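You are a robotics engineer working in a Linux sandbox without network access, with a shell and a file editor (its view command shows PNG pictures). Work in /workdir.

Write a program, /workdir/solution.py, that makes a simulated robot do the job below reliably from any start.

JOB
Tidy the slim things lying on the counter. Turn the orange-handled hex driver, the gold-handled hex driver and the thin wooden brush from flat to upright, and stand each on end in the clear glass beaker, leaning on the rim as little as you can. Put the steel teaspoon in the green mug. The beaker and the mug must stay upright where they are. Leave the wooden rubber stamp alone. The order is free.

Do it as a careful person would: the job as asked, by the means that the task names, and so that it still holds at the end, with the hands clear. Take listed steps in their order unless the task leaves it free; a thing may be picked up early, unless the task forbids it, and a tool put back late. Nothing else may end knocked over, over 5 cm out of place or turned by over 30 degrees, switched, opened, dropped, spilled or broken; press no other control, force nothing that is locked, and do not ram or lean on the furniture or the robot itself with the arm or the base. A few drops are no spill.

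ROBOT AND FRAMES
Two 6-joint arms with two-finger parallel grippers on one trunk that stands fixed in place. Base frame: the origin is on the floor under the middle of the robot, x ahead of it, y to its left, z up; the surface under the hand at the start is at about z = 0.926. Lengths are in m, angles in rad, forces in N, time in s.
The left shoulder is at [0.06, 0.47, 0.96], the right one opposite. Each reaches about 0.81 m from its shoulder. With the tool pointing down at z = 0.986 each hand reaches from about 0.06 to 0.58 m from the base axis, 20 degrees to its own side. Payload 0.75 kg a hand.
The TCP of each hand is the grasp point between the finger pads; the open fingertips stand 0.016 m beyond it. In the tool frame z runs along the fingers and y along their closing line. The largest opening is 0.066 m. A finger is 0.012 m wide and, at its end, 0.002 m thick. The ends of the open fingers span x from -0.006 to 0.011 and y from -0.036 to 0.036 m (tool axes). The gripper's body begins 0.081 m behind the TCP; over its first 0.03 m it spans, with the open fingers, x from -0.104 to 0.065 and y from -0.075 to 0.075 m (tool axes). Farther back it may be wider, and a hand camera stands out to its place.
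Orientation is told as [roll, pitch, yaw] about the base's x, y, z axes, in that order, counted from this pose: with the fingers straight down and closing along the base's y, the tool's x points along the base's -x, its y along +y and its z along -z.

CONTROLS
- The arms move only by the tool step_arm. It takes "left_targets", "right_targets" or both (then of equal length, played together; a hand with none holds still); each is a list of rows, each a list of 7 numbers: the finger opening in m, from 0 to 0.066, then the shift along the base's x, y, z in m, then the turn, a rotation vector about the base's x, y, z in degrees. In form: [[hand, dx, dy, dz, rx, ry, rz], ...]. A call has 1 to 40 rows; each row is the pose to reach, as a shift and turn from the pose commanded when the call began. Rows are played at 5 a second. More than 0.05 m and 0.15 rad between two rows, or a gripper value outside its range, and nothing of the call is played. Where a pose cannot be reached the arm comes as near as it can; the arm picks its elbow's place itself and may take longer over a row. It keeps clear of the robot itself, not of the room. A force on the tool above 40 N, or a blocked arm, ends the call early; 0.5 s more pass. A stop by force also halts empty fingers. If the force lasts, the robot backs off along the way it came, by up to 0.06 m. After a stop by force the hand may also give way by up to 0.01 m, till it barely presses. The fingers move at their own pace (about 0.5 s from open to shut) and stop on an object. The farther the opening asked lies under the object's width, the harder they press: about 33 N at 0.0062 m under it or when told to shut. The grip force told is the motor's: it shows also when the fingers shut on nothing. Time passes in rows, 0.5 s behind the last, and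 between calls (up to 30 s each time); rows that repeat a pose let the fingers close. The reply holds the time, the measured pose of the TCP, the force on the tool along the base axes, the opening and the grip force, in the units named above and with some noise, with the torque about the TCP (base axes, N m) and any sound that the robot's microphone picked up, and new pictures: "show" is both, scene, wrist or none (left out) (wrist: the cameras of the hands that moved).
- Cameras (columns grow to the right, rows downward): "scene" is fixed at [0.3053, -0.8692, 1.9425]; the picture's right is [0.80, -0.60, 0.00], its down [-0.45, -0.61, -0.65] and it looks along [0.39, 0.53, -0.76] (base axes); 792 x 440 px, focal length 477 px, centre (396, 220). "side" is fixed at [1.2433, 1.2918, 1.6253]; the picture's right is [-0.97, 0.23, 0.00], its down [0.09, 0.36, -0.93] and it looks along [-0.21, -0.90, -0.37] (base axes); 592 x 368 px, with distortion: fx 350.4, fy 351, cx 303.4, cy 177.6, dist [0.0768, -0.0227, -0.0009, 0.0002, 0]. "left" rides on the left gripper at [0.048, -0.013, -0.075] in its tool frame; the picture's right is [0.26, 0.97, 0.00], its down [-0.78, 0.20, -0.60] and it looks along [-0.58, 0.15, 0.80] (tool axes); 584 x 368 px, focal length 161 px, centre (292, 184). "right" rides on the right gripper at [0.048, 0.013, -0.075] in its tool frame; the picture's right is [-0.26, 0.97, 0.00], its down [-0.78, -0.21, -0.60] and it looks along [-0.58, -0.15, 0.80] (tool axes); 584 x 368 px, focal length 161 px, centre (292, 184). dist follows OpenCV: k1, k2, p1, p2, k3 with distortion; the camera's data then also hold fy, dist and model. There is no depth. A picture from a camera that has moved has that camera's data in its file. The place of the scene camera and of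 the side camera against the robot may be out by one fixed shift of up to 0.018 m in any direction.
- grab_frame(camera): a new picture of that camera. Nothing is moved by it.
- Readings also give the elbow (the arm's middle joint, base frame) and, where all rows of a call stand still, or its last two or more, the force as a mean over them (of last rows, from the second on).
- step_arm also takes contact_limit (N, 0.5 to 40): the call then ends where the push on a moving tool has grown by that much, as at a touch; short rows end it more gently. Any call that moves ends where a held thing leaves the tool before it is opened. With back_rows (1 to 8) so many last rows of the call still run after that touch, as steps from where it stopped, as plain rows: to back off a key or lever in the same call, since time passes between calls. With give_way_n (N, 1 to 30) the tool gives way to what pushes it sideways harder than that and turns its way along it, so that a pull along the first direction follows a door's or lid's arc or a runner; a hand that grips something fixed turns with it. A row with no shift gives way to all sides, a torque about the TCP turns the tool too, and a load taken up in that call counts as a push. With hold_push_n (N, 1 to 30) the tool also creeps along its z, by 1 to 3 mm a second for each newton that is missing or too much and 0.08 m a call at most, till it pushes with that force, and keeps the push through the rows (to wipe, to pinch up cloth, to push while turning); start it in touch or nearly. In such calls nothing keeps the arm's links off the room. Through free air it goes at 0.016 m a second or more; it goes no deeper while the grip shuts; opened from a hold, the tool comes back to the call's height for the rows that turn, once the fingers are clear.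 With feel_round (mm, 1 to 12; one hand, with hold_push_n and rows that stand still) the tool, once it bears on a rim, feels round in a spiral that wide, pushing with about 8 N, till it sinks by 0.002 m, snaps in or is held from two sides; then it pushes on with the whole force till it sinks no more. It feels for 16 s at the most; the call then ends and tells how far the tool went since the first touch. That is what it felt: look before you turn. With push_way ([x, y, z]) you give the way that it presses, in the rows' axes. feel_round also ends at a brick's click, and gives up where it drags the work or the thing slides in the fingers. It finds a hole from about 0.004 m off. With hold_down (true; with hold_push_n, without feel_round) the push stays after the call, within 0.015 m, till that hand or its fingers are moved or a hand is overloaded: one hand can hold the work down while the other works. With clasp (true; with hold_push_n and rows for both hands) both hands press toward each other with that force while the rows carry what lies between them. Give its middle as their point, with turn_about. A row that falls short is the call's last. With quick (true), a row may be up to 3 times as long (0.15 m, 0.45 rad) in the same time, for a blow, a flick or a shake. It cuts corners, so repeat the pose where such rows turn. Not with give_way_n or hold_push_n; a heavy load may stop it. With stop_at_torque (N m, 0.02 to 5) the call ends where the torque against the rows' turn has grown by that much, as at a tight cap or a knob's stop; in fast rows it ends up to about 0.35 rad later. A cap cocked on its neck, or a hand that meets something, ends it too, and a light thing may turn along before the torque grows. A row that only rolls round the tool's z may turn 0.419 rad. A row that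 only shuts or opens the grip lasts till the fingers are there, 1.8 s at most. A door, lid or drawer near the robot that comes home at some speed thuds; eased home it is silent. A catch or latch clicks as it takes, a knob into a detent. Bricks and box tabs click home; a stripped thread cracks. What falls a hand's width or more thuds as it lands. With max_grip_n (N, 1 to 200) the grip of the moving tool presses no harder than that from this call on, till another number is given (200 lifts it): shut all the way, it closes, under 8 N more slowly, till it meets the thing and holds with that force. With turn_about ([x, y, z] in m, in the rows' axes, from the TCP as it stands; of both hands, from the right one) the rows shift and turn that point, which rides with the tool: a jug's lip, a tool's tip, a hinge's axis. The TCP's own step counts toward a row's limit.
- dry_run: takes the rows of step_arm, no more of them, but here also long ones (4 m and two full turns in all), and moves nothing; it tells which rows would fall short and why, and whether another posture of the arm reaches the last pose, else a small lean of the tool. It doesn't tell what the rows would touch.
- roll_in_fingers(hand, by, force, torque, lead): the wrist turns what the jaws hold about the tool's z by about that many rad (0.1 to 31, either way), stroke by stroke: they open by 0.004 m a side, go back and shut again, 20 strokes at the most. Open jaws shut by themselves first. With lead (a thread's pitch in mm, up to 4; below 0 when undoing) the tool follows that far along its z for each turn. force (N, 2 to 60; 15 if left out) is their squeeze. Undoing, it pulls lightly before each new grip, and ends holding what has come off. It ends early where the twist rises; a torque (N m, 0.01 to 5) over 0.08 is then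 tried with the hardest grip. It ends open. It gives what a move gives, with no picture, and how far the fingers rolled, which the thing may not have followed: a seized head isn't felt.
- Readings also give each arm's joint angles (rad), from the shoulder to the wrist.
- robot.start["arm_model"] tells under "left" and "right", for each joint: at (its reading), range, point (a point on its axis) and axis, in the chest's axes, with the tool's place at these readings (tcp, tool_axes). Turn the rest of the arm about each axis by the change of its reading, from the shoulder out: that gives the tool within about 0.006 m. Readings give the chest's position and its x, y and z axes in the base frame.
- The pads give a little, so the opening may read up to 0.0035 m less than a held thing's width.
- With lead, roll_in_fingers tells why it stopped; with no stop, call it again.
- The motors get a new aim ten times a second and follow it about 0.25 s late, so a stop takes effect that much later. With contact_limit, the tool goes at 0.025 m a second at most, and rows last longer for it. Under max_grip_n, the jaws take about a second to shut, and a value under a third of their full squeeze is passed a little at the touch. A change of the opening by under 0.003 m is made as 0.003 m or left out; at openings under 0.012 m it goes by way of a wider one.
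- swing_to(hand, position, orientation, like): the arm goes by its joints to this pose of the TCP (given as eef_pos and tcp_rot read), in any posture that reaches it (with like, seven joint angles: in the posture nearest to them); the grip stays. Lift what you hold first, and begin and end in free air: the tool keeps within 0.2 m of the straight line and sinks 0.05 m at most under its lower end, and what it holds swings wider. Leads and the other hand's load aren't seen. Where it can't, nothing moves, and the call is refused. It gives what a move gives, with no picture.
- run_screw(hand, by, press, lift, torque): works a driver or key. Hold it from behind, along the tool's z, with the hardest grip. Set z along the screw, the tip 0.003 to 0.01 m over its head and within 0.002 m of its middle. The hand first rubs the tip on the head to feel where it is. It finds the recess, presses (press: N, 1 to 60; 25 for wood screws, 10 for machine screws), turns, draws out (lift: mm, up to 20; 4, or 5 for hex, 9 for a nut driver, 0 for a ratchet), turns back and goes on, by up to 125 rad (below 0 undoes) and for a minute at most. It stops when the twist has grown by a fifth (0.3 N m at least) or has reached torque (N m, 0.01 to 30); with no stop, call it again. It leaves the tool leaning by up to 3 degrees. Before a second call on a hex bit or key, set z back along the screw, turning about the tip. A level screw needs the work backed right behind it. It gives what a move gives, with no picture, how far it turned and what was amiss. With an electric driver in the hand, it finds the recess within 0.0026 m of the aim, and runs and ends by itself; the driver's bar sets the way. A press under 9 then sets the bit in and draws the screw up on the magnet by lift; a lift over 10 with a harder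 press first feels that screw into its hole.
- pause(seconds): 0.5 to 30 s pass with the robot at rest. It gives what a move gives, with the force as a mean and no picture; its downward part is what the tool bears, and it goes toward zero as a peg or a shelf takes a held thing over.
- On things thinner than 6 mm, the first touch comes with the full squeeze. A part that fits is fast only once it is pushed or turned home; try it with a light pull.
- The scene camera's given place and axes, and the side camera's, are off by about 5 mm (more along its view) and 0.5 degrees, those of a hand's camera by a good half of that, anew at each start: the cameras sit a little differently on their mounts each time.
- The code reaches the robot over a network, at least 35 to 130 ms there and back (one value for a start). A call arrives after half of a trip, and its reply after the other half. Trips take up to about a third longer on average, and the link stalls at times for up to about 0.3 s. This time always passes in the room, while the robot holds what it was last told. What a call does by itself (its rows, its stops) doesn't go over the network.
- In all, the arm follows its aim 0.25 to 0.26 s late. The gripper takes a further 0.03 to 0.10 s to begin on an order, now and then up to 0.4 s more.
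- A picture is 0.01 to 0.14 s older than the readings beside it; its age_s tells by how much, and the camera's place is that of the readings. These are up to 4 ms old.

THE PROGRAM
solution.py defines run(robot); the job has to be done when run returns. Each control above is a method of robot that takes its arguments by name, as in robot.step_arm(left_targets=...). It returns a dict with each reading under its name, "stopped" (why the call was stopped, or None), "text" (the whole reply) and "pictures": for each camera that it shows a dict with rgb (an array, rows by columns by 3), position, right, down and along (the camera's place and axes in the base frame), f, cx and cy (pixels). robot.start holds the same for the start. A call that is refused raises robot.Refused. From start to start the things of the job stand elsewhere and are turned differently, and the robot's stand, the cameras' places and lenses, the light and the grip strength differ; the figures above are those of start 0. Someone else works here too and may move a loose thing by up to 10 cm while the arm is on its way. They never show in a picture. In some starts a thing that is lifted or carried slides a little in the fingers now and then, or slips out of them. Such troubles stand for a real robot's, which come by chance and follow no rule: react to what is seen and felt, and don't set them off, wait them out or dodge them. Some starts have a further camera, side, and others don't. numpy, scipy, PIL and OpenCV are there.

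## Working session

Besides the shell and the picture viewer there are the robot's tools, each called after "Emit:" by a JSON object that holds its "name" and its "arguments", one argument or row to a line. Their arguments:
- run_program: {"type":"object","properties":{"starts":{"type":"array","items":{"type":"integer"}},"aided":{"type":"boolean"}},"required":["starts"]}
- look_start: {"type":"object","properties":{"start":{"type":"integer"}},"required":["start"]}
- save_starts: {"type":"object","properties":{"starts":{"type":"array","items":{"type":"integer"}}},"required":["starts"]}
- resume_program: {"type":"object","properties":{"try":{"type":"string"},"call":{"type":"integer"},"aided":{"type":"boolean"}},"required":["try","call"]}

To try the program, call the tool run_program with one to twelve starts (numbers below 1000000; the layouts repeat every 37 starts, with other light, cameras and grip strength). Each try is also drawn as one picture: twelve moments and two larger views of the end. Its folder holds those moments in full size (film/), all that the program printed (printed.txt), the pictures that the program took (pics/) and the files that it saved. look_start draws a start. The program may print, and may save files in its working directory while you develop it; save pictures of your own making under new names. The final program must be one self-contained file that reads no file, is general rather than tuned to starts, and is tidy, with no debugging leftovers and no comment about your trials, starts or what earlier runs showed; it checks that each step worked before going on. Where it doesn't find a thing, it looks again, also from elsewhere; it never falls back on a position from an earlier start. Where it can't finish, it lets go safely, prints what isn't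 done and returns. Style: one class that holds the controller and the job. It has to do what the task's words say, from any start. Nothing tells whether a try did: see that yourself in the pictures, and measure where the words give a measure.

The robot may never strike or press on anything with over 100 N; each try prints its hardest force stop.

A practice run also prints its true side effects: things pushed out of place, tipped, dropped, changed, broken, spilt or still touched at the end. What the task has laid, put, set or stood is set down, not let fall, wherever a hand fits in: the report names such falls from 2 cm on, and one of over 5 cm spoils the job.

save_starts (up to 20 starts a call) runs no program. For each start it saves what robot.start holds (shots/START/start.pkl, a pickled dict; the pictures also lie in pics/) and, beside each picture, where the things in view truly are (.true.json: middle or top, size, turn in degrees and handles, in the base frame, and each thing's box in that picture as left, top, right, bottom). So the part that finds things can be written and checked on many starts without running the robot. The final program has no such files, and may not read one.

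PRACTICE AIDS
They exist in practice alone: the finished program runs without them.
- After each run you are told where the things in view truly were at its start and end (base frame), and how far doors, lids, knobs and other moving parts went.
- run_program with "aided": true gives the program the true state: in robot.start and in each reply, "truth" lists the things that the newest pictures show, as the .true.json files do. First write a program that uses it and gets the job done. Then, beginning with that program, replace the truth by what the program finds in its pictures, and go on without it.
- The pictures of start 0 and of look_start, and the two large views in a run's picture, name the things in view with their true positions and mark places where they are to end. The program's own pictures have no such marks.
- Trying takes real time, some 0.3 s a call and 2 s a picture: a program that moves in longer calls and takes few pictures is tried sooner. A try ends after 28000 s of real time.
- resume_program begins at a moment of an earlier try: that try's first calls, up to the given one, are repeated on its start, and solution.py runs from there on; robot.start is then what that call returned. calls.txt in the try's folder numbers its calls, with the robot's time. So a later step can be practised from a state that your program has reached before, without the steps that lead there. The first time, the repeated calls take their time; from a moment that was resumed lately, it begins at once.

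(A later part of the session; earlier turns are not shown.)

```bash
cd /workdir; cat src/c_motion.py src/d_look.py
```

```text
class Tidier:
    """Controls both arms and does the job."""

    def __init__(self, robot):
        self.robot = robot
        self.reply = robot.start
        self.random = np.random.default_rng(0)
        self.arms = {hand: self.new_arm(hand) for hand in OTHER}
        self.things = {name: Record(name=name, shape=shape, state='lost', pose=None)
                       for name, shape in SHAPES.items()}
        self.footprints = []
        self.surveyed = False

    # Readings and calibration

    def new_arm(self, hand):
        """An arm's camera mount, calibration, last commands, load and plans."""
        picture = self.robot.start['pictures'][hand]
        tcp, axes = forward(hand, self.joints(hand))[:2]
        camera = self.given_camera(picture)
        mount = Record(eye=axes.T @ (camera.eye - tcp), axes=axes.T @ camera.axes,
                       focal=camera.focal, centre=camera.centre)
        return Record(mount=mount, size=picture['rgb'].shape[:2], error=np.zeros(15),
                      shift=np.zeros(3), command=None, opening=WIDE,
                      load=None, booked=[], exit=None, tried=[])

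    @staticmethod
    def given_camera(picture):
        axes = np.array([picture['right'], picture['down'], picture['along']]).T
        return Record(eye=np.array(picture['position']),
                      axes=Rotation.from_matrix(axes).as_matrix(), focal=picture['f'],
                      centre=np.array([picture['cx'], picture['cy']]) - 0.5)

    def joints(self, hand):
        return np.delete(self.reply[hand + '_joint angles'], 2) * JOINT_SIGN[hand]

    def width(self, hand):
        return self.reply[hand + '_grip_width']

    def has_slipped(self, hand):
        return bool(self.arms[hand].load) and self.width(hand) < EMPTY

    def frames(self, hand, joints, error=None):
        """True TCP, tool axes, elbow and wrist at these readings.

        An arm's error is six joint offsets, a shift of its base and its camera's shift and turn.
        """
        error = self.arms[hand].error if error is None else error
        tcp, axes, elbow, wrist = forward(hand, joints + error[..., :6])
        shift = error[..., 6:9]
        return tcp + shift, axes, elbow + shift, wrist + shift

    def tool(self, hand):
        return self.frames(hand, self.joints(hand))[:2]

    def solve(self, hand, tcp, axes):
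        """The readings at which the tool is truly at this pose."""
        error = self.arms[hand].error
        return inverse(hand, tcp - error[6:9], axes) - error[:6]

    def camera(self, hand, joints, mount=None, error=None):
        """Where a hand's camera truly is at these readings."""
        mount = mount or self.arms[hand].mount
        error = self.arms[hand].error if error is None else error
        tcp, axes = self.frames(hand, joints, error)[:2]
        return Record(eye=tcp + apply(axes, mount.eye + self.arms[hand].shift + error[..., 9:12]),
                      axes=axes @ twist(error[..., 12:15]) @ mount.axes,
                      focal=mount.focal, centre=mount.centre)

    # Room for the arms

    def spheres(self, hand, joints, opening):
        """Centres and radii of spheres that cover the arm, fingertips first."""
        fingers = np.repeat(FINGER_SPHERES + [0, opening / 2, 0, 0], 2, axis=0)
        fingers[::2, 1] *= -1
        local = np.r_[fingers, PALM_SPHERES]
        tcp, axes, elbow, wrist = (np.expand_dims(part, joints.ndim - 1)
                                   for part in self.frames(hand, joints))
        share = np.linspace(0, 0.83, 6)[:, None]
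        centres = np.concatenate([tcp + apply(axes, local[:, :3]), elbow + share * (wrist - elbow),
                                  elbow + share[1:4] * (SHOULDER[hand] - elbow)], axis=-2)
        return centres, np.r_[local[:, 3], np.full(9, 0.04)]

    def over_vessel(self, thing):
        """Whether a slim thing was last known in or over its vessel."""
        vessel = self.things.get(thing.shape.vessel)
        return (vessel is not None and vessel.state == 'standing' and thing.pose is not None
                and np.linalg.norm((thing.pose - vessel.pose)[:2, 3]) < 0.05)

    def posts(self, ignore=()):
        """What the arms have to avoid, as upright cylinders: x, y, radius, top.

        What may stand tall but has no known pose blocks all the room that it could take.
        """
        trunk, whole_counter = [0.0, 0.0, 0.16, 2.0], [20.28, 0.0, 20.0]
        posts = [[trunk]]
        for thing in self.things.values():
            if thing.state in ('lying', 'standing') and thing.name not in ignore:
                centres = placed(thing.pose, thing.shape.bulk[:, :3])
                radii, rise = thing.shape.bulk[:, 3:].T
                posts.append(np.c_[centres[:, :2], radii, centres[:, 2] + rise])
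            elif thing.state == 'lost' and not thing.shape.length:
                known = self.surveyed and thing.pose is not None
                area = [*thing.pose[:2, 3], 0.14] if known else whole_counter
                posts.append([[*area, COUNTER + 0.12]])
            elif thing.state in ('lost', 'missing', 'inside') and self.over_vessel(thing):
                posts.append([[*self.things[thing.shape.vessel].pose[:2, 3], 0.06,
                               COUNTER + thing.shape.length + 0.005]])
        return np.concatenate(posts)

    def gaps(self, centres, radii, ignore=()):
        """Each sphere's distance from the things on the counter."""
        x, y, radius, top = self.posts(ignore).astype(np.float32).T
        centres = centres.astype(np.float32)[..., None, :]
        beside = np.hypot(centres[..., 0] - x, centres[..., 1] - y) - radius
        above = centres[..., 2] - top
        distance = np.where((beside > 0) & (above > 0), np.hypot(beside, above),
                            np.maximum(beside, above))
        return distance.min(axis=-1) - radii

    def clearance(self, hand, joints, opening, ignore=(), tips_down=False, alone=False):
        """The arm's distance from the counter, the things on it and, with spare, the other arm."""
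        centres, radii = self.spheres(hand, joints, opening)
        heights = (centres[..., 2] - radii - COUNTER)[..., TIP_SPHERES if tips_down else 0:]
        gap = np.minimum(self.gaps(centres, radii, ignore).min(axis=-1), heights.min(axis=-1))
        if alone:
            return gap
        others, other_radii = self.body(OTHER[hand])
        apart = np.linalg.norm(centres[..., None, :] - others, axis=-1) - other_radii
        return np.minimum(gap, (apart.min(axis=-1) - radii).min(axis=-1) - 0.02)

    def load_spheres(self, hand, joints):
        load = self.arms[hand].load
        bulk = load.thing.shape.bulk
        return placed(frame(*self.frames(hand, joints)[:2]) @ load.held, bulk[:, :3]), bulk[:, 3]

    def body(self, hand):
        """Spheres that cover an arm as it stands and where it is about to go, with its load."""
        parts = [self.spheres(hand, joints, self.width(hand))
                 for joints in [self.joints(hand), *self.arms[hand].booked]]
        if self.arms[hand].load:
            parts.append(self.load_spheres(hand, self.joints(hand)))
        return [np.concatenate(part) for part in zip(*parts)]

    def free_room(self, hand, joints):
        """The clearance of the arm and of its load, which is to stay over the counter."""
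        gap = self.clearance(hand, joints, self.width(hand))
        if self.arms[hand].load:
            centres, radii = self.load_spheres(hand, joints)
            others, other_radii = self.body(OTHER[hand])
            apart = np.linalg.norm(centres[..., None, :] - others, axis=-1) - other_radii
            gaps = np.minimum(self.gaps(centres, radii), apart.min(axis=-1) - radii)
            gaps = np.minimum(gaps, centres[..., 2] - radii - COUNTER)
            gap = np.minimum(np.minimum(gap, gaps.min(axis=-1)), centres[..., 0].mean(-1) - 0.33)
        return gap

    def low_sweep(self, hand, joints):
        """How far each path takes the hand or its load across the counter below the rims."""
        parts = [self.spheres(hand, joints, self.width(hand))]
        if self.arms[hand].load:
            parts.append(self.load_spheres(hand, joints))
        centres = np.concatenate([centres for centres, _ in parts], axis=-2)
        heights = centres[..., 2] - np.concatenate([radii for _, radii in parts]) - COUNTER
        low = ramp(heights, 0.125, 0.095) * (centres[..., 0] > BOUNDS[0, 0])
        steps = np.linalg.norm(np.diff(centres[..., :2], axis=1), axis=-1)
        return (steps * (low[:, 1:] + low[:, :-1]) / 2).sum(axis=1).max(axis=-1)

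    def paths(self, hand, start, goal, count=250):
        """Many joint paths with two corners, those first that are short and keep high.

        Keeping high avoids things that were moved without being noticed.
        """
        shares = np.sort(self.random.uniform(-0.1, 1.1, (count, 2, 1)), axis=1).clip(0, 1)
        tcp, axes = self.frames(hand, np.array([start, goal]))[:2]
        raised = self.solve(hand, tcp + self.random.uniform(0, 0.18, (count, 2, 1)) * Z, axes)
        detours = self.random.normal([0, -0.15, -0.1, 0, 0, 0], [0.2, 0.2, 0.2, 0.3, 0.3, 0.3],
                                     (count, 2, 6)) * np.linspace(0, 2, count)[:, None, None]
        corners = np.r_[start + shares * (goal - start) + detours, raised + 0.2 * detours]
        corners = np.clip(corners, np.minimum(JOINT_LOW, start), np.maximum(JOINT_HIGH, start))
        paths = np.array([[start, *pair, goal] for pair in corners])
        legs = np.linspace(paths[:, :-1], paths[:, 1:], 7, axis=2).reshape(len(paths), -1, 6)
        length = np.linalg.norm(np.diff(paths, axis=1) * [3, 3, 2, 1, 1, 0.5], axis=-1).sum(axis=1)
        stretch = overreached(legs) + 0.4 * ramp(legs[..., 2], 0.8, 0.5)
        return paths[np.argsort(length + 25 * self.low_sweep(hand, legs) + stretch.sum(axis=1))]

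    def route(self, hand, goal):
        """The best joint path to the goal that keeps clear of everything."""
        start = self.joints(hand)
        ends = self.free_room(hand, np.array([start, goal])) - 0.002
        paths = self.paths(hand, start, goal)
        for margin in (0.03, 0.012):
            for path in paths:
                joints, along = resample(path, 0.035)
                needed = np.minimum(margin, np.minimum(ends[0] + 0.03 * along,
                                                       ends[1] + 0.03 * along[::-1]))
                if (joint_room(joints).min() > min(joint_room(start), 0) - 0.03
                        and (self.free_room(hand, joints[::4]) > needed[::4]).all()
                        and (self.free_room(hand, joints) > needed).all()):
                    return path
        raise RuntimeError(f'no free way for the {hand} arm')

    # Moving

    def accept(self, hand, command, reply):
        """Note the reply to a command, which is only still known if it was carried out."""
        self.reply = reply
        self.arms[hand].command = None if reply['stopped'] else command
        if self.has_slipped(hand):
            raise RuntimeError('it has slipped out of the fingers')
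        if reply['stopped']:
            raise RuntimeError(f"the {hand} arm {reply['stopped']}")

    def swing(self, hand, command):
        """Go to a joint command with swing_to."""
        tcp, axes = forward(hand, command)[:2]
        self.accept(hand, command, self.robot.swing_to(
            hand=hand, position=tcp.tolist(),
            orientation=Rotation.from_matrix(axes @ TOOL_DOWN).as_euler('xyz').tolist(),
            like=np.insert(command * JOINT_SIGN[hand], 2, 0).tolist()))

    def play(self, hand, commands):
        """Pass through joint commands as rows of step_arm, and dwell on the last."""
        arm, commands = self.arms[hand], np.r_[commands, commands[-1:]]
        for first in range(0, len(commands), 40):
            chunk = commands[first:first + 40]
            tcp, axes = forward(hand, np.r_[[arm.command], chunk])[:2]
            rows = np.c_[np.full(len(chunk), arm.opening), tcp[1:] - tcp[0],
                         np.degrees(rotation_vector(axes[1:] @ axes[0].T))]
            self.accept(hand, chunk[-1], self.robot.step_arm(**{hand + '_targets': rows.tolist()}))

    def command(self, hand):
        """The arm's joint command; if it is not known, it gets one that leaves it where it is."""
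        if self.arms[hand].command is None:
            self.swing(hand, self.joints(hand) - np.mean(friction_lag(self.joints(hand)), axis=0))
        return self.arms[hand].command

    def send(self, hand, commands):
        """Carry out joint commands.

        While a stretched elbow bends, its friction reads as a force that would stop step_arm.
        """
        elbow = np.r_[self.command(hand)[2], commands[:, 2]]
        tight = (elbow[:-1] < STRETCHED_ELBOW) & (np.diff(elbow) > 0)
        for is_tight, rows in groupby(range(len(commands)), lambda row: tight[row]):
            part = commands[list(rows)]
            if is_tight:
                steps = np.linalg.norm(np.diff(forward(hand, part)[0], axis=0), axis=1)
                stretch = np.r_[0, np.cumsum(steps)] // 0.02
                for command in part[np.r_[np.diff(stretch) > 0, True]]:
                    self.swing(hand, command)
            else:
                self.play(hand, part)

    def follow(self, hand, path):
        """Pass through these joint angles, one a row, leading each joint by its friction."""
        commands, previous = [self.command(hand)], self.joints(hand)
        lag = previous - commands[0]
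        for joints in path:
            rising, falling = friction_lag(joints)
            if len(path) == 1:
                rising, falling = np.minimum(rising, lag), np.maximum(falling, lag)
            step = joints - previous
            lag = np.where(step > 5e-4, rising, np.where(step < -5e-4, falling, lag))
            previous = np.where(np.abs(step) > 5e-4, joints, previous)
            tcp, axes = forward(hand, np.array([commands[-1], joints - lag]))[:2]
            rows = int(max(np.linalg.norm(tcp[1] - tcp[0]) / 0.046,
                           np.linalg.norm(rotation_vector(axes[1] @ axes[0].T)) / 0.138)) + 1
            commands.extend(np.linspace(commands[-1], joints - lag, rows + 1)[1:])
        self.send(hand, np.array(commands[1:]))

    def travel(self, hand, goal):
        """Go to these joint angles through free air, starting and ending gently."""
        joints = resample(self.route(hand, goal), 0.01)[0]
        tcp, axes = forward(hand, joints)[:2]
        turns = np.linalg.norm(rotation_vector(axes[1:] @ transposed(axes[:-1])), axis=1)
        rows = np.maximum(np.linalg.norm(np.diff(tcp, axis=0), axis=1) / 0.035, turns / 0.125)
        rows = np.maximum(rows, np.abs(np.diff(joints, axis=0)).max(axis=1) / 0.15)
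        along = np.r_[0, np.cumsum(rows)] * (1.5 if self.arms[hand].load else 1)
        count = int(along[-1]) + 3
        speed = np.minimum(np.minimum(np.arange(count) + 1, count - np.arange(count)), 3)
< truncated lines 281-345 >
...vers(ignore), self.spheres(other, last, self.width(other))))
        bearing = heading(targets.mean(axis=0) - SHOULDER[hand])
        joints = self.random.uniform([bearing - 0.8, -0.7, 0.5, -2.0, 0.35, -2.7],
                                     [bearing + 0.8, 1.1, 2.3, 2.0, 1.9, 2.7], (8000, 6))
        for spread in (0.25, 0.12, 0.05):
            joints = joints[(joint_room(joints) > 0.1) & ~overreached(joints)]
            joints = joints[self.frames(hand, joints)[0][:, 2] > COUNTER + 0.06]
            camera = self.camera(hand, joints[:, None])
            rays = targets - camera.eye
            seen = ~look_up(hidden, *project(camera, targets), True)
            best = np.argsort(-merit(joints, rays, seen))[:400]
            joints, rays, seen = joints[best], rays[best], seen[best]
            towards = centres - camera.eye[best]
            nearest = unit(rays[:, :shielded]) @ transposed(towards)
            missed = dot(towards, towards)[:, None] - nearest ** 2 > radii ** 2
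            seen[:, :shielded] &= (missed | (nearest < 0)).all(axis=-1)
            height = self.frames(hand, joints)[0][:, 2] - COUNTER
            stretched, low = ramp(joints[:, 2], 0.9, 0.5), ramp(height, 0.14, 0.08)
            value = (1 - 0.3 * stretched) * (1 - 0.3 * low) * merit(joints, rays, seen)
            value -= 100 * ramp(self.free_room(hand, joints), 0.04, 0)
            joints = joints[np.argsort(-value)[:20]]
            best = joints[0]
            nearby = np.repeat(joints, 60, axis=0)
            joints = np.r_[joints, nearby + self.random.normal(0, spread, nearby.shape)]
        if self.free_room(hand, best) < 0.025:
            raise RuntimeError(f'no room for the {hand} hand to look')
        return best

    # Seeing

    def snapshot(self, hand):
        """Take a picture with a hand's camera."""
        picture = self.robot.grab_frame(camera=hand)['pictures'][hand]
        joints, other = self.joints(hand), OTHER[hand]
        tcp, axes = forward(hand, joints)[:2]
        given = self.given_camera(picture)
        mount = Record(eye=axes.T @ (given.eye - tcp), axes=axes.T @ given.axes,
                       focal=given.focal, centre=given.centre)
        view = Record(hand=hand, joints=joints, mount=mount, rgb=picture['rgb'], marks={},
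                      opening=self.width(hand),
                      other_arm=self.spheres(other, self.joints(other), self.width(other)))
        self.develop(view)
        return view

    def develop(self, view):
        """Work out a view's camera and its colour maps, which leave out the robot itself."""
        view.camera = self.camera(view.hand, view.joints, view.mount)
        hidden = self.finger_mask(view.hand, view.opening, 4) | self.outline(view, *view.other_arm)
        hidden[[0, -1]] = hidden[:, [0, -1]] = True
        pixels = np.argwhere(~hidden)[::7]
        ground = back_project(view.camera, pixels[:, ::-1], COUNTER)
        work = np.linalg.norm((ground[:, :2] - CENTRE[:2]) * [1.5, 1], axis=1)
        nearest = np.argsort(np.nan_to_num(work, nan=9))[:max((work < 0.4).sum(), 800)]
        view.maps = colour_maps(view.rgb, tuple(pixels[nearest].T), hidden)
        plain = (view.maps[WARM] < 0.08) & (view.maps[STEEL] < 0.6) & ~hidden
        share = [cv2.blur(mask.astype(np.float32), (61, 61)) for mask in (plain, ~hidden)]
        view.near_plain = share[0] > 0.35 * share[1]
        view.maps[:, hidden] = np.nan

    @staticmethod
    def outline(view, centres, radii):
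        """The pixels of a view that these spheres cover."""
        mask = np.zeros(view.rgb.shape[:2], np.uint8)
        for centre, radius in zip(centres, radii):
            sight = unit(centre - view.camera.eye)
            side = unit(np.cross(sight, view.camera.axes[:, 1]))
            pixels, depth = project(view.camera, centre + radius * (
                RING[:, :1] * side + RING[:, 1:2] * np.cross(sight, side)))
            if depth.min() > 0.01:
                cv2.fillConvexPoly(mask, cv2.convexHull(pixels.astype(np.int32)), 1)
        return mask > 0

    def unblocked(self, view, ignore, near=None):
        """The view without the other things, or without those that stand in front of a point.

        Their shadows could pass for the spoon, so they are left out as well where it is sought.
        """
        centres, radii = self.covers(ignore)
        if near is None:
            radii = radii + SHADOW * ('spoon' in ignore)
        else:
            front = (centres - near)[:, :2] @ unit((view.camera.eye - near)[:2]) > -0.005
            front &= centres[:, 2] > COUNTER + 0.01
            centres, radii = centres[front], radii[front]
        maps = np.where(self.outline(view, centres, radii), np.float16('nan'), view.maps)
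        return Record(**{**vars(view), 'maps': maps})

    def find_fingers(self, hand, views):
        """Tell from the open fingers in these views how far the camera is off its given place."""
        arm, shadows = self.arms[hand], []
        for view in views:
            light = cv2.GaussianBlur(view.rgb.astype(np.float32).mean(axis=2), (0, 0), 0.6)
            dark = 1 - np.minimum(light / np.percentile(light[:130], 75), 1.2)
            shadows.append(Record(camera=arm.mount, maps=dark[None].astype(np.float32)))
        pose = fit(shadows, finger_shape(arm.mount, views[0].opening), np.eye(4),
                   np.array([0.004, 0.004, 0.004, 0, 0, 0]), 0, (12, 6, 3, 2))[0]
        arm.shift = -pose[:3, 3]
        for view in views:
            self.develop(view)

    def match(self, thing, views, tolerance):
        """Mark a thing in those views that agree, within an angle, on where it is."""
        shape, slim, finds = thing.shape, thing.shape.length > 0, []
        radius = np.inf if thing.pose is None else 0.6 * tolerance
        for view in views:
            view.marks.pop(thing.name, None)
            poses = candidates(view, shape, whereabouts(thing), radius)
            if thing.pose is not None:
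                poses = np.r_[poses, [thing.pose]]
            if len(poses):
                loose = [0.004, 0.004, 0.03 * tolerance, 0, 0.3 * tolerance * slim, 0.05 * slim]
                pose, like, seen = climb([view], shape, poses, loose, shape.length / 2, self.random)
                if like > 0.5 and seen > 0.45:
                    finds.append((view, pose, like * seen))
        if not finds:
            return
        poses = np.array([pose for _, pose, _ in finds])
        eyes = np.array([view.camera.eye for view, _, _ in finds])
        anchor = shape.length / 2 * X + shape.seed[1][2] * Z
        rays = unit(placed(poses, anchor[None])[:, 0] - eyes)
        points = eyes + rays * (COUNTER + shape.height + anchor[2] - eyes[:, 2:]) / rays[:, 2:]
        agree = dot(unit(points[:, None] - eyes), rays) > np.cos(tolerance)
        if slim:
            agree &= poses[:, :3, 0] @ poses[:, :3, 0].T > np.cos(0.1 + 2.5 * tolerance)
        best = np.argmax(agree @ [weight for _, _, weight in finds])
        if agree[best].sum() < 2:
            return
        for (view, pose, _), agrees in zip(finds, agree[best]):
            if agrees:
                spread = [0.01, 0.01, 0.1 * tolerance, 0.3 * tolerance, tolerance, 0.1 * slim]
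                view.marks[thing.name] = fit([view], shape, pose, spread, shape.length / 2)[1][0]
        angle = heading(poses[best, :3, 0])
        thing.pose = resting(shape, np.r_[(points[best] - anchor[0] * level(angle))[:2], angle])

    def adjust(self, views):
        """Fit both arms' errors and the places of the marked things to all marks at once."""
        things = [thing for thing in self.things.values()
                  if any(thing.name in view.marks for view in views)]
        if not things:
            raise RuntimeError('nothing is to be seen on the counter')
        places = np.array([[*thing.pose[:2, 3], heading(thing.pose[:3, 0])] for thing in things])
        first_slack = 30 + places.size
        freedom = [[1, 1, 1e-4 if thing.shape.round else 1] for thing in things]
        doubt = np.r_[ARM_DOUBT, ARM_DOUBT, np.ravel(freedom), np.tile(SLACK_DOUBT, len(views))]
        expected = np.r_[np.zeros(30), places.ravel(), np.zeros(6 * len(views))]
        values = np.r_[self.arms['left'].error, self.arms['right'].error, expected[30:]]
        steps = 1e-5 * np.eye(19, 18, -1)
        for scale in (30, 15, 8, 4, 2, 1, 1, 1, 1):
            normal, gradient = np.diag(doubt ** -2.0), (values - expected) / doubt ** 2
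            for number, view in enumerate(views):
                arm = 15 * (view.hand == 'right') + np.arange(15)
                slack = first_slack + 6 * number + np.arange(6)
                camera = self.camera(view.hand, view.joints + values[slack], view.mount,
                                     values[arm] + steps[:, None, :15])
                for index, thing in enumerate(things):
                    marks = view.marks.get(thing.name, np.zeros((0, 8)))
                    place = 30 + 3 * index + np.arange(3)
                    poses = resting(thing.shape, values[place] + steps[:, 15:])
                    residual = misfit(camera, placed(poses, marks[:, :3]), marks)
                    slope = (residual[1:] - residual[0]) / 1e-5
                    slope, columns = np.r_[slope, slope[:6]], np.r_[arm, place, slack]
                    weighted = 0.5 * slope * trust(residual[0] / scale)
                    normal[np.ix_(columns, columns)] += weighted @ slope.T
                    gradient[columns] += weighted @ residual[0]
            values -= np.linalg.solve(normal, gradient)
        self.arms['left'].error, self.arms['right'].error = values[:15], values[15:30]
        for thing, place in zip(things, values[30:first_slack].reshape(-1, 3)):
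            thing.pose = resting(thing.shape, place)
        for view, slack in zip(views, values[first_slack:].reshape(-1, 6)):
            view.camera = self.camera(view.hand, view.joints + slack, view.mount)

    def calibrate(self, views, tolerances):
        """Match and adjust in turn, with ever tighter tolerances."""
        for tolerance in tolerances:
            for name in RODS + ('beaker',) * (tolerance < 0.1):
                self.match(self.things[name], views, tolerance)
            self.adjust(views)

    def locate(self, thing, views, radius):
        """Look for a thing on the counter, within a radius of its last place; whether it shows."""
        shape, slim = thing.shape, thing.shape.length > 0
        views = [self.unblocked(view, [thing.name]) for view in views]

        def suggest():
            best = []
            for view in views if radius else ():
                poses = candidates(view, shape, whereabouts(thing), radius)
                if len(poses):
                    order = np.argsort(-evidence(*likeness([view], shape, poses)))
                    best.extend(poses[order[:400 // len(views)]])
            return np.array(best)

        spread = np.array([0.003, 0.003, 0, 0, 0, 0.04 if slim else 0.3 * (not shape.round)])
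        pose, like = identify(views, shape, thing.pose if thing.state == at_rest(shape) else None,
                              suggest, spread, shape.length / 2, shape.loyalty, self.random)
        if not like:
            return False
        if thing.name == 'mug':
            pose = self.with_handle(thing, pose[:3, 3], views)
        self.settle(thing, pose)
        return True

    def with_handle(self, mug, place, views):
        """The mug's pose at this place, turned to where green shows beside its body."""
        angles = np.linspace(0, 2 * np.pi, 48, endpoint=False)
        former = 0 if mug.pose is None else heading(mug.pose[:3, 0])
        poses = frame(place, turn(Z, former + angles))
        score = 1.0 * (angles == 0)
        for view in views:
            body = self.outline(view, place + mug.shape.cover[:3, :3], [0.046] * 3)
            green = np.where(body, np.nan, view.maps[GREEN]) - 0.3
            score += np.nansum(look_up(green, *project(view.camera, placed(poses, MUG_HANDLE)),
                                       np.nan), axis=1)
        return poses[np.argmax(score)]

    def settle(self, thing, pose):
        """Note where a thing rests on the counter; what stands in it goes along."""
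        for other in self.things.values():
            if other.state in ('standing', 'inside') and other.shape.vessel == thing.name:
                other.pose = shifted(other.pose, pose[:3, 3] - thing.pose[:3, 3])
        thing.pose, thing.state = pose, at_rest(thing.shape)

    def scan(self, hand, targets, weights, views, near):
        """Look at weighted points from a new side; those that were well seen lose weight."""
        earlier = np.array([view.joints for view in views if view.hand == hand] + [REST + 9])

        def sharpness(rays, seen):
            distance = np.linalg.norm(rays, axis=-1)
            steep = ramp(-rays[..., 2] / distance, 0.3, 0.7)
            return seen * np.minimum(1, near / distance) ** 2 * steep

        def merit(joints, rays, seen):
            apart = (joints[:, None] - earlier) * [2, 1.5, 1.5, 1, 1.5, 0.6]
            novelty = np.minimum(np.linalg.norm(apart, axis=-1).min(axis=1), 2)
            return sharpness(rays, seen) @ weights / weights.sum() * (
                (0.2 + novelty) if near < 0.35 else (1 + 0.2 * novelty))

        self.travel(hand, self.viewpoint(hand, targets, merit, border=20))
        views.append(self.snapshot(hand))
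        camera = views[-1].camera
        seen = np.isfinite(look_up(views[-1].maps[DARK], *project(camera, targets), np.nan))
        return weights * (1 - 0.6 * sharpness(targets - camera.eye, seen))

    def survey(self):
        """Look the counter over, calibrate both arms on what lies there and find everything."""
        views, weights = [], np.ones(len(WORK_AREA))
        for hand in OTHER:
            self.rest(hand)
        for hand in OTHER:
            for _ in range(3):
                weights = self.scan(hand, WORK_AREA, weights, views, 0.4)
            self.find_fingers(hand, views[-3:])
            self.rest(hand)
        self.calibrate(views, [0.17])
        for name in ('mug', 'beaker', 'spoon'):
            self.locate(self.things[name], views, np.inf)
        places = np.array([middle(thing) for thing in self.things.values()
                           if thing.pose is not None and thing.name != 'mug'])
        targets = np.r_[places + 0.04 * X, places - 0.04 * X] if len(places) > 2 else WORK_AREA
        for hand in OTHER:
            for _ in range(4):
                self.scan(hand, targets, np.ones(len(targets)), views, 0.33)
            self.rest(hand)
        self.calibrate(views, [0.17, 0.06, 0.025])
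        for thing in self.things.values():
            thing.state = 'lost'
        for name in ('mug', 'beaker', *RODS, 'stamp', 'spoon'):
            self.locate(self.things[name], views, np.inf)
        self.surveyed = True
```

```bash
cd /workdir; cat src/e_plan.py
```

```text
    # Planning

    def strain(self, hand, tools, opening, ignore):
        """The cost of passing through the tool poses along the last axis; infinite if it cannot.

        Postures that were tried before cost more, so that a failure is not simply repeated.
        """
        joints = self.solve(hand, tools[..., :3, 3], tools[..., :3, :3])
        room = joint_room(joints).min(axis=-1)
        possible = ((room > 0.02) & ~overreached(joints).any(axis=-1)
                    & (np.ptp(joints, axis=-2).max(axis=-1) < 1.0))
        gap = np.zeros(room.shape)
        gap[possible] = np.concatenate([
            self.clearance(hand, batch, opening, ignore, tips_down=True, alone=True).min(axis=-1)
            for batch in np.array_split(joints[possible], possible.sum() // 300 + 1)])
        cost = (5 * ramp(room, 0.3, 0) ** 2 + 5 * ramp(gap, 0.016, 0) ** 2
                + 0.7 * ramp(joints[..., 2].min(axis=-1), STRETCHED_ELBOW + 0.1, 0.7)
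                + 0.1 * joints[..., 0, 3] ** 2 + 0.03 * joints[..., 0, 5] ** 2)
        for tried in self.arms[hand].tried:
            cost += 1.2 * ramp(np.linalg.norm(joints - tried, axis=-1).min(axis=-1), 0.3, 0)
        return np.where(gap > 0.002, cost, np.inf)

    def reach_cost(self, hand, thing, tools, opening):
        """The cost of bringing the fingers around a thing at these tool poses and lifting it."""
        way = np.stack([tools, drawn_back(tools, STAND_OFF), lifted(tools)], axis=-3)
        return self.strain(hand, way, opening, [thing.name])

    @staticmethod
    def pinches(thing, rough):
        """Ways to pinch a lying thing: the tool in its frame, and its pose in the shut fingers.

        A rough pinch only has to shift the thing; if it comes askew, it turns it as it shuts.
        """
        pinches = []
        for *point, width, cost in thing.shape.holds:
            if point[0] < RIM_HEIGHT and not rough:
                continue
            skew, roll, pitch, side = combinations(
                np.radians([0, -25, 25, -45, 45] if rough else [0]),
                np.radians(np.linspace(-30, 30, 9)),
                np.radians(np.arange(-50, 51, 10) if rough else np.arange(-8, 53, 7.5)), [0, np.pi])
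            square = turn(Y, pitch) @ TOOL_DOWN @ turn(Z, side)
            axes = turn(Z, skew) @ turn(X, roll) @ square
            opening = np.maximum(width + 0.01, AJAR) + 0.022 * np.abs(np.tan(skew))
            corner = 0.005 * np.abs(axes[:, 2, 0]) + (opening / 2 + 0.001) * np.abs(axes[:, 2, 1])
            depth = (thing.shape.height + point[2] - corner) / -axes[:, 2, 2]
            contact = FINGERTIP - np.outer(depth, Z)
            costs = (cost + (roll / 0.3) ** 2 + (skew / 0.4) ** 2
                     + 3 * ramp(depth, 0.005, 0.0015) ** 2
                     + ((pitch / 0.7) ** 2 if rough else ((pitch - 0.38) / 0.4) ** 2 + 0.5 * side))
            tools = frame(point - apply(axes, contact), axes)
            held = frame(contact - apply(transposed(square), point), transposed(square))
            pinches += [Record(tool=tools[n], held=held[n], roll=roll[n], opening=opening[n],
                               cost=costs[n], width=width, along=point[0])
                        for n in np.flatnonzero(depth > 0.0015)]
        return sorted(pinches, key=lambda pinch: pinch.cost)

    def likely_hand(self, thing):
        """The hand that will probably put a thing in its vessel."""
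        vessel = middle(self.things[thing.shape.vessel])
        return min(OTHER, key=lambda hand: np.linalg.norm(whereabouts(thing) - SHOULDER[hand])
                   + 10 * max(np.linalg.norm(vessel - SHOULDER[hand]) - 0.72, 0))

    def spot(self, thing, hand):
        """Where a thing is to stand, from the middle of its vessel.

        The rods share three spots near the wall; the one that faces the last rod's arm comes last.
        """
        if thing.name not in RODS:
            return np.zeros(3)
        centre = self.things['beaker'].pose[:3, 3]
        others = [self.things[name] for name in RODS if name != thing.name]
        shoulders = [SHOULDER[self.likely_hand(other)]
                     for other in others if other.state != 'standing']
        gate = heading([SHOULDER[hand], *shoulders][-1] - centre)
        angles = np.linspace(-np.pi / 3, np.pi / 3, 41)
        spots = SPOT_RADIUS * level(gate + angles[:, None] + np.radians([0, 120, -120]))
        gaps = np.full(spots.shape[:2], 0.02)
        for other in others:
            if other.state == 'standing':
                bulk = placed(other.pose, other.shape.bulk[:, :3]) - centre
                apart = np.linalg.norm((spots[..., None, :] - bulk)[..., :2], axis=-1)
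                gaps = np.minimum(gaps, (apart - other.shape.bulk[:, 3]).min(axis=-1))
        needed = 1 + len(shoulders)
        best = np.argmax(np.sort(gaps)[:, -needed] - 0.002 * np.abs(angles))
        free = spots[best, np.argsort(gaps[best])[-needed:]]
        return min(free, key=lambda spot: spot @ sum(shoulders, -len(shoulders) * centre))

    def upright(self, thing, spot, spin):
        """The pose of a thing that stands on a spot in its vessel."""
        vessel = self.things[thing.shape.vessel]
        foot = vessel.pose[:3, 3] + spot + vessel.shape.floor * Z
        return frame(foot, turn(Z, spin) @ turn(Y, -np.pi / 2))

    def way_in(self, hand, thing, held, spot):
        """The best way to stand a thing, held so, on a spot: beside, over, down and away."""
        spins = np.linspace(0, 2 * np.pi, 48, endpoint=False)
        down = self.upright(thing, spot, spins) @ np.linalg.inv(held)
        back = -STAND_OFF * down[:, :3, 2]
        aside = 0.07 * unit(back * [1, 1, 0])
        rise = (RIM_HEIGHT + OVER_RIM - self.things[thing.shape.vessel].shape.floor) * Z
        shifts = np.stack(np.broadcast_arrays(aside + rise, rise, 0 * rise, back), axis=1)
        tools = frame(down[:, None, :3, 3] + shifts, down[:, None, :3, :3])
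        costs = self.strain(hand, tools, thing.shape.holds[0, 3] + LET_GO, [thing.name])
        bulk = thing.shape.bulk
        lane = np.linspace(tools[:, 0], tools[:, 1], 6) @ held
        gap = self.gaps(placed(lane, bulk[:, :3]), bulk[:, 3], [thing.name, thing.shape.vessel])
        costs += 8 * ramp(gap.min(axis=(0, 2)), 0.007, -0.003) ** 2
        if self.arms[hand].load:
            joints = self.solve(hand, tools[:, 0, :3, 3], tools[:, 0, :3, :3])
            costs += 0.3 * np.linalg.norm(joints - self.joints(hand), axis=1).clip(0, 1)
        best = np.argmin(costs)
        return Record(cost=costs[best], spin=spins[best], spot=spot, tools=tools[best],
                      vessel_place=middle(self.things[thing.shape.vessel]))

    def berths(self, thing):
        """Free poses on the counter, inside the area that things have been seen to lie on."""
        x, y, angle = combinations(np.arange(0.38, 0.68, 0.03), np.arange(-0.6, 0.5, 0.04),
                                   np.linspace(0, 2 * np.pi, 16, endpoint=False))
        feet = np.c_[x, y] - thing.shape.length / 2 * level(angle)[:, :2]
        poses = resting(thing.shape, np.c_[feet, angle])
        ends = placed(poses, np.outer([-0.01, thing.shape.length + 0.01], X))[..., :2]
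        known = np.array(self.footprints)
        sides = [known * [0, 0.85] + [x, 0] for x in (0.39, 0.7)]
        area = Delaunay(np.concatenate([known, *sides]), qhull_options='QJ')
        poses = poses[(area.find_simplex(ends) >= 0).all(axis=1)]
        bulk = thing.shape.bulk
        gap = self.gaps(placed(poses, bulk[:, :3]), bulk[:, 3], [thing.name]).min(axis=1)
        return poses[gap > 0.022]

    def onward_costs(self, thing, poses):
        """Roughly what it costs to bring a thing to each of these poses and on to its vessel.

        At a high price, it may also be shifted once more by the hand that reaches the vessel.
        """
        fine, rough = ([pinch for pinch in self.pinches(thing, rough)
                        if pinch.tool[1, 1] ** 2 > 0.999] for rough in (False, True))
        options = [(hand, pinch, self.way_in(hand, thing, pinch.held, self.spot(thing, hand)).cost)
                   for hand in OTHER for pinch in fine[:8]]
        able, _, least = min(options, key=lambda option: option[2])
        options += [(able, pinch, least + 12) for pinch in rough if abs(pinch.tool[0, 2]) > 0.6]
        costs = np.full(len(poses), np.inf)
        for hand, pinch, cost in options:
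            dear = np.flatnonzero(costs > cost + pinch.cost + 1)
            costs[dear] = np.minimum(costs[dear], cost + pinch.cost + self.reach_cost(
                hand, thing, poses[dear] @ pinch.tool, 0.04))
        ends = placed(poses, np.outer([0, thing.shape.length], X))
        return costs + 2.5 + 3 * np.linalg.norm(ends - middle(thing), axis=-1).mean(axis=-1)

    def laying(self, hand, thing, pinch, berths):
        """The tool poses that lay a pinched thing on these berths, and their costs."""
        tools = berths @ frame(np.zeros(3), turn(X, pinch.roll)) @ np.linalg.inv(pinch.held)
        return tools, self.reach_cost(hand, thing, tools, pinch.width + LET_GO)

    def plan(self, thing):
        """The cheapest hand and pinch for a lying thing, and whether it has to be shifted first."""
        best = Record(cost=np.inf)
        for rough in (False, True):
            pinches = self.pinches(thing, rough)
            tools = thing.pose @ np.array([pinch.tool for pinch in pinches])
            if rough:
                if best.cost < 5:
                    break
                berths = self.berths(thing)
                onward = self.onward_costs(thing, berths)
            for hand in OTHER:
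                costs = self.reach_cost(hand, thing, tools, OPEN)
                costs += [pinch.cost for pinch in pinches]
                for index in np.argsort(costs)[:25 if rough else None]:
                    if costs[index] >= best.cost:
                        break
                    pinch = pinches[index]
                    cost = pinch.cost + self.reach_cost(hand, thing, tools[[index]],
                                                        max(pinch.opening, OPEN))[0]
                    if rough:
                        cost += np.min(onward + self.laying(hand, thing, pinch, berths)[1],
                                       initial=np.inf)
                    else:
                        cost += self.way_in(hand, thing, pinch.held, self.spot(thing, hand)).cost
                    if cost < best.cost:
                        best = Record(cost=cost, hand=hand, pinch=pinch, shift_first=rough)
        return best

    def stroke(self, hand, thing):
        """The best way to rake a thing toward a shoulder with the leaning fingers.

        Its tool poses have the fingertips just beyond the thing, down there, and drawn in.
        """
        points = placed(thing.pose, thing.shape.holds[:, :3])
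        index, beyond, tilt = combinations(range(len(points)), np.arange(0.012, 0.03, 0.002),
                                           np.radians(np.arange(25, 56)))
        bearing = heading(points[index, None] - SHOULDER[hand])
        drawn, rise = np.array([0, 0, 1]), np.array([0.005, -0.004, -0.004])
        axes = turn(Z, bearing) @ turn(Y, 0.35 * drawn - tilt[:, None]) @ TOOL_DOWN
        corner = (points[index, None] + np.outer(rise, Z)
                  + (beyond[:, None] - RAKE * drawn)[..., None] * level(bearing))
        tools = frame(corner - apply(axes, FINGER_HULL[0, 0]), axes)
        bulk = thing.shape.bulk
        swept = placed(thing.pose, bulk[:, :3]) - RAKE / 2 * level(bearing)
        gap = self.gaps(swept, bulk[:, 3] + RAKE / 2, [thing.name]).min(axis=-1)
        costs = self.strain(hand, tools, AJAR, [thing.name]) - 400 * beyond
        costs[gap < 0] = np.inf
        best = np.argmin(costs)
        return Record(cost=costs[best], hand=hand, tools=tools[best])
```

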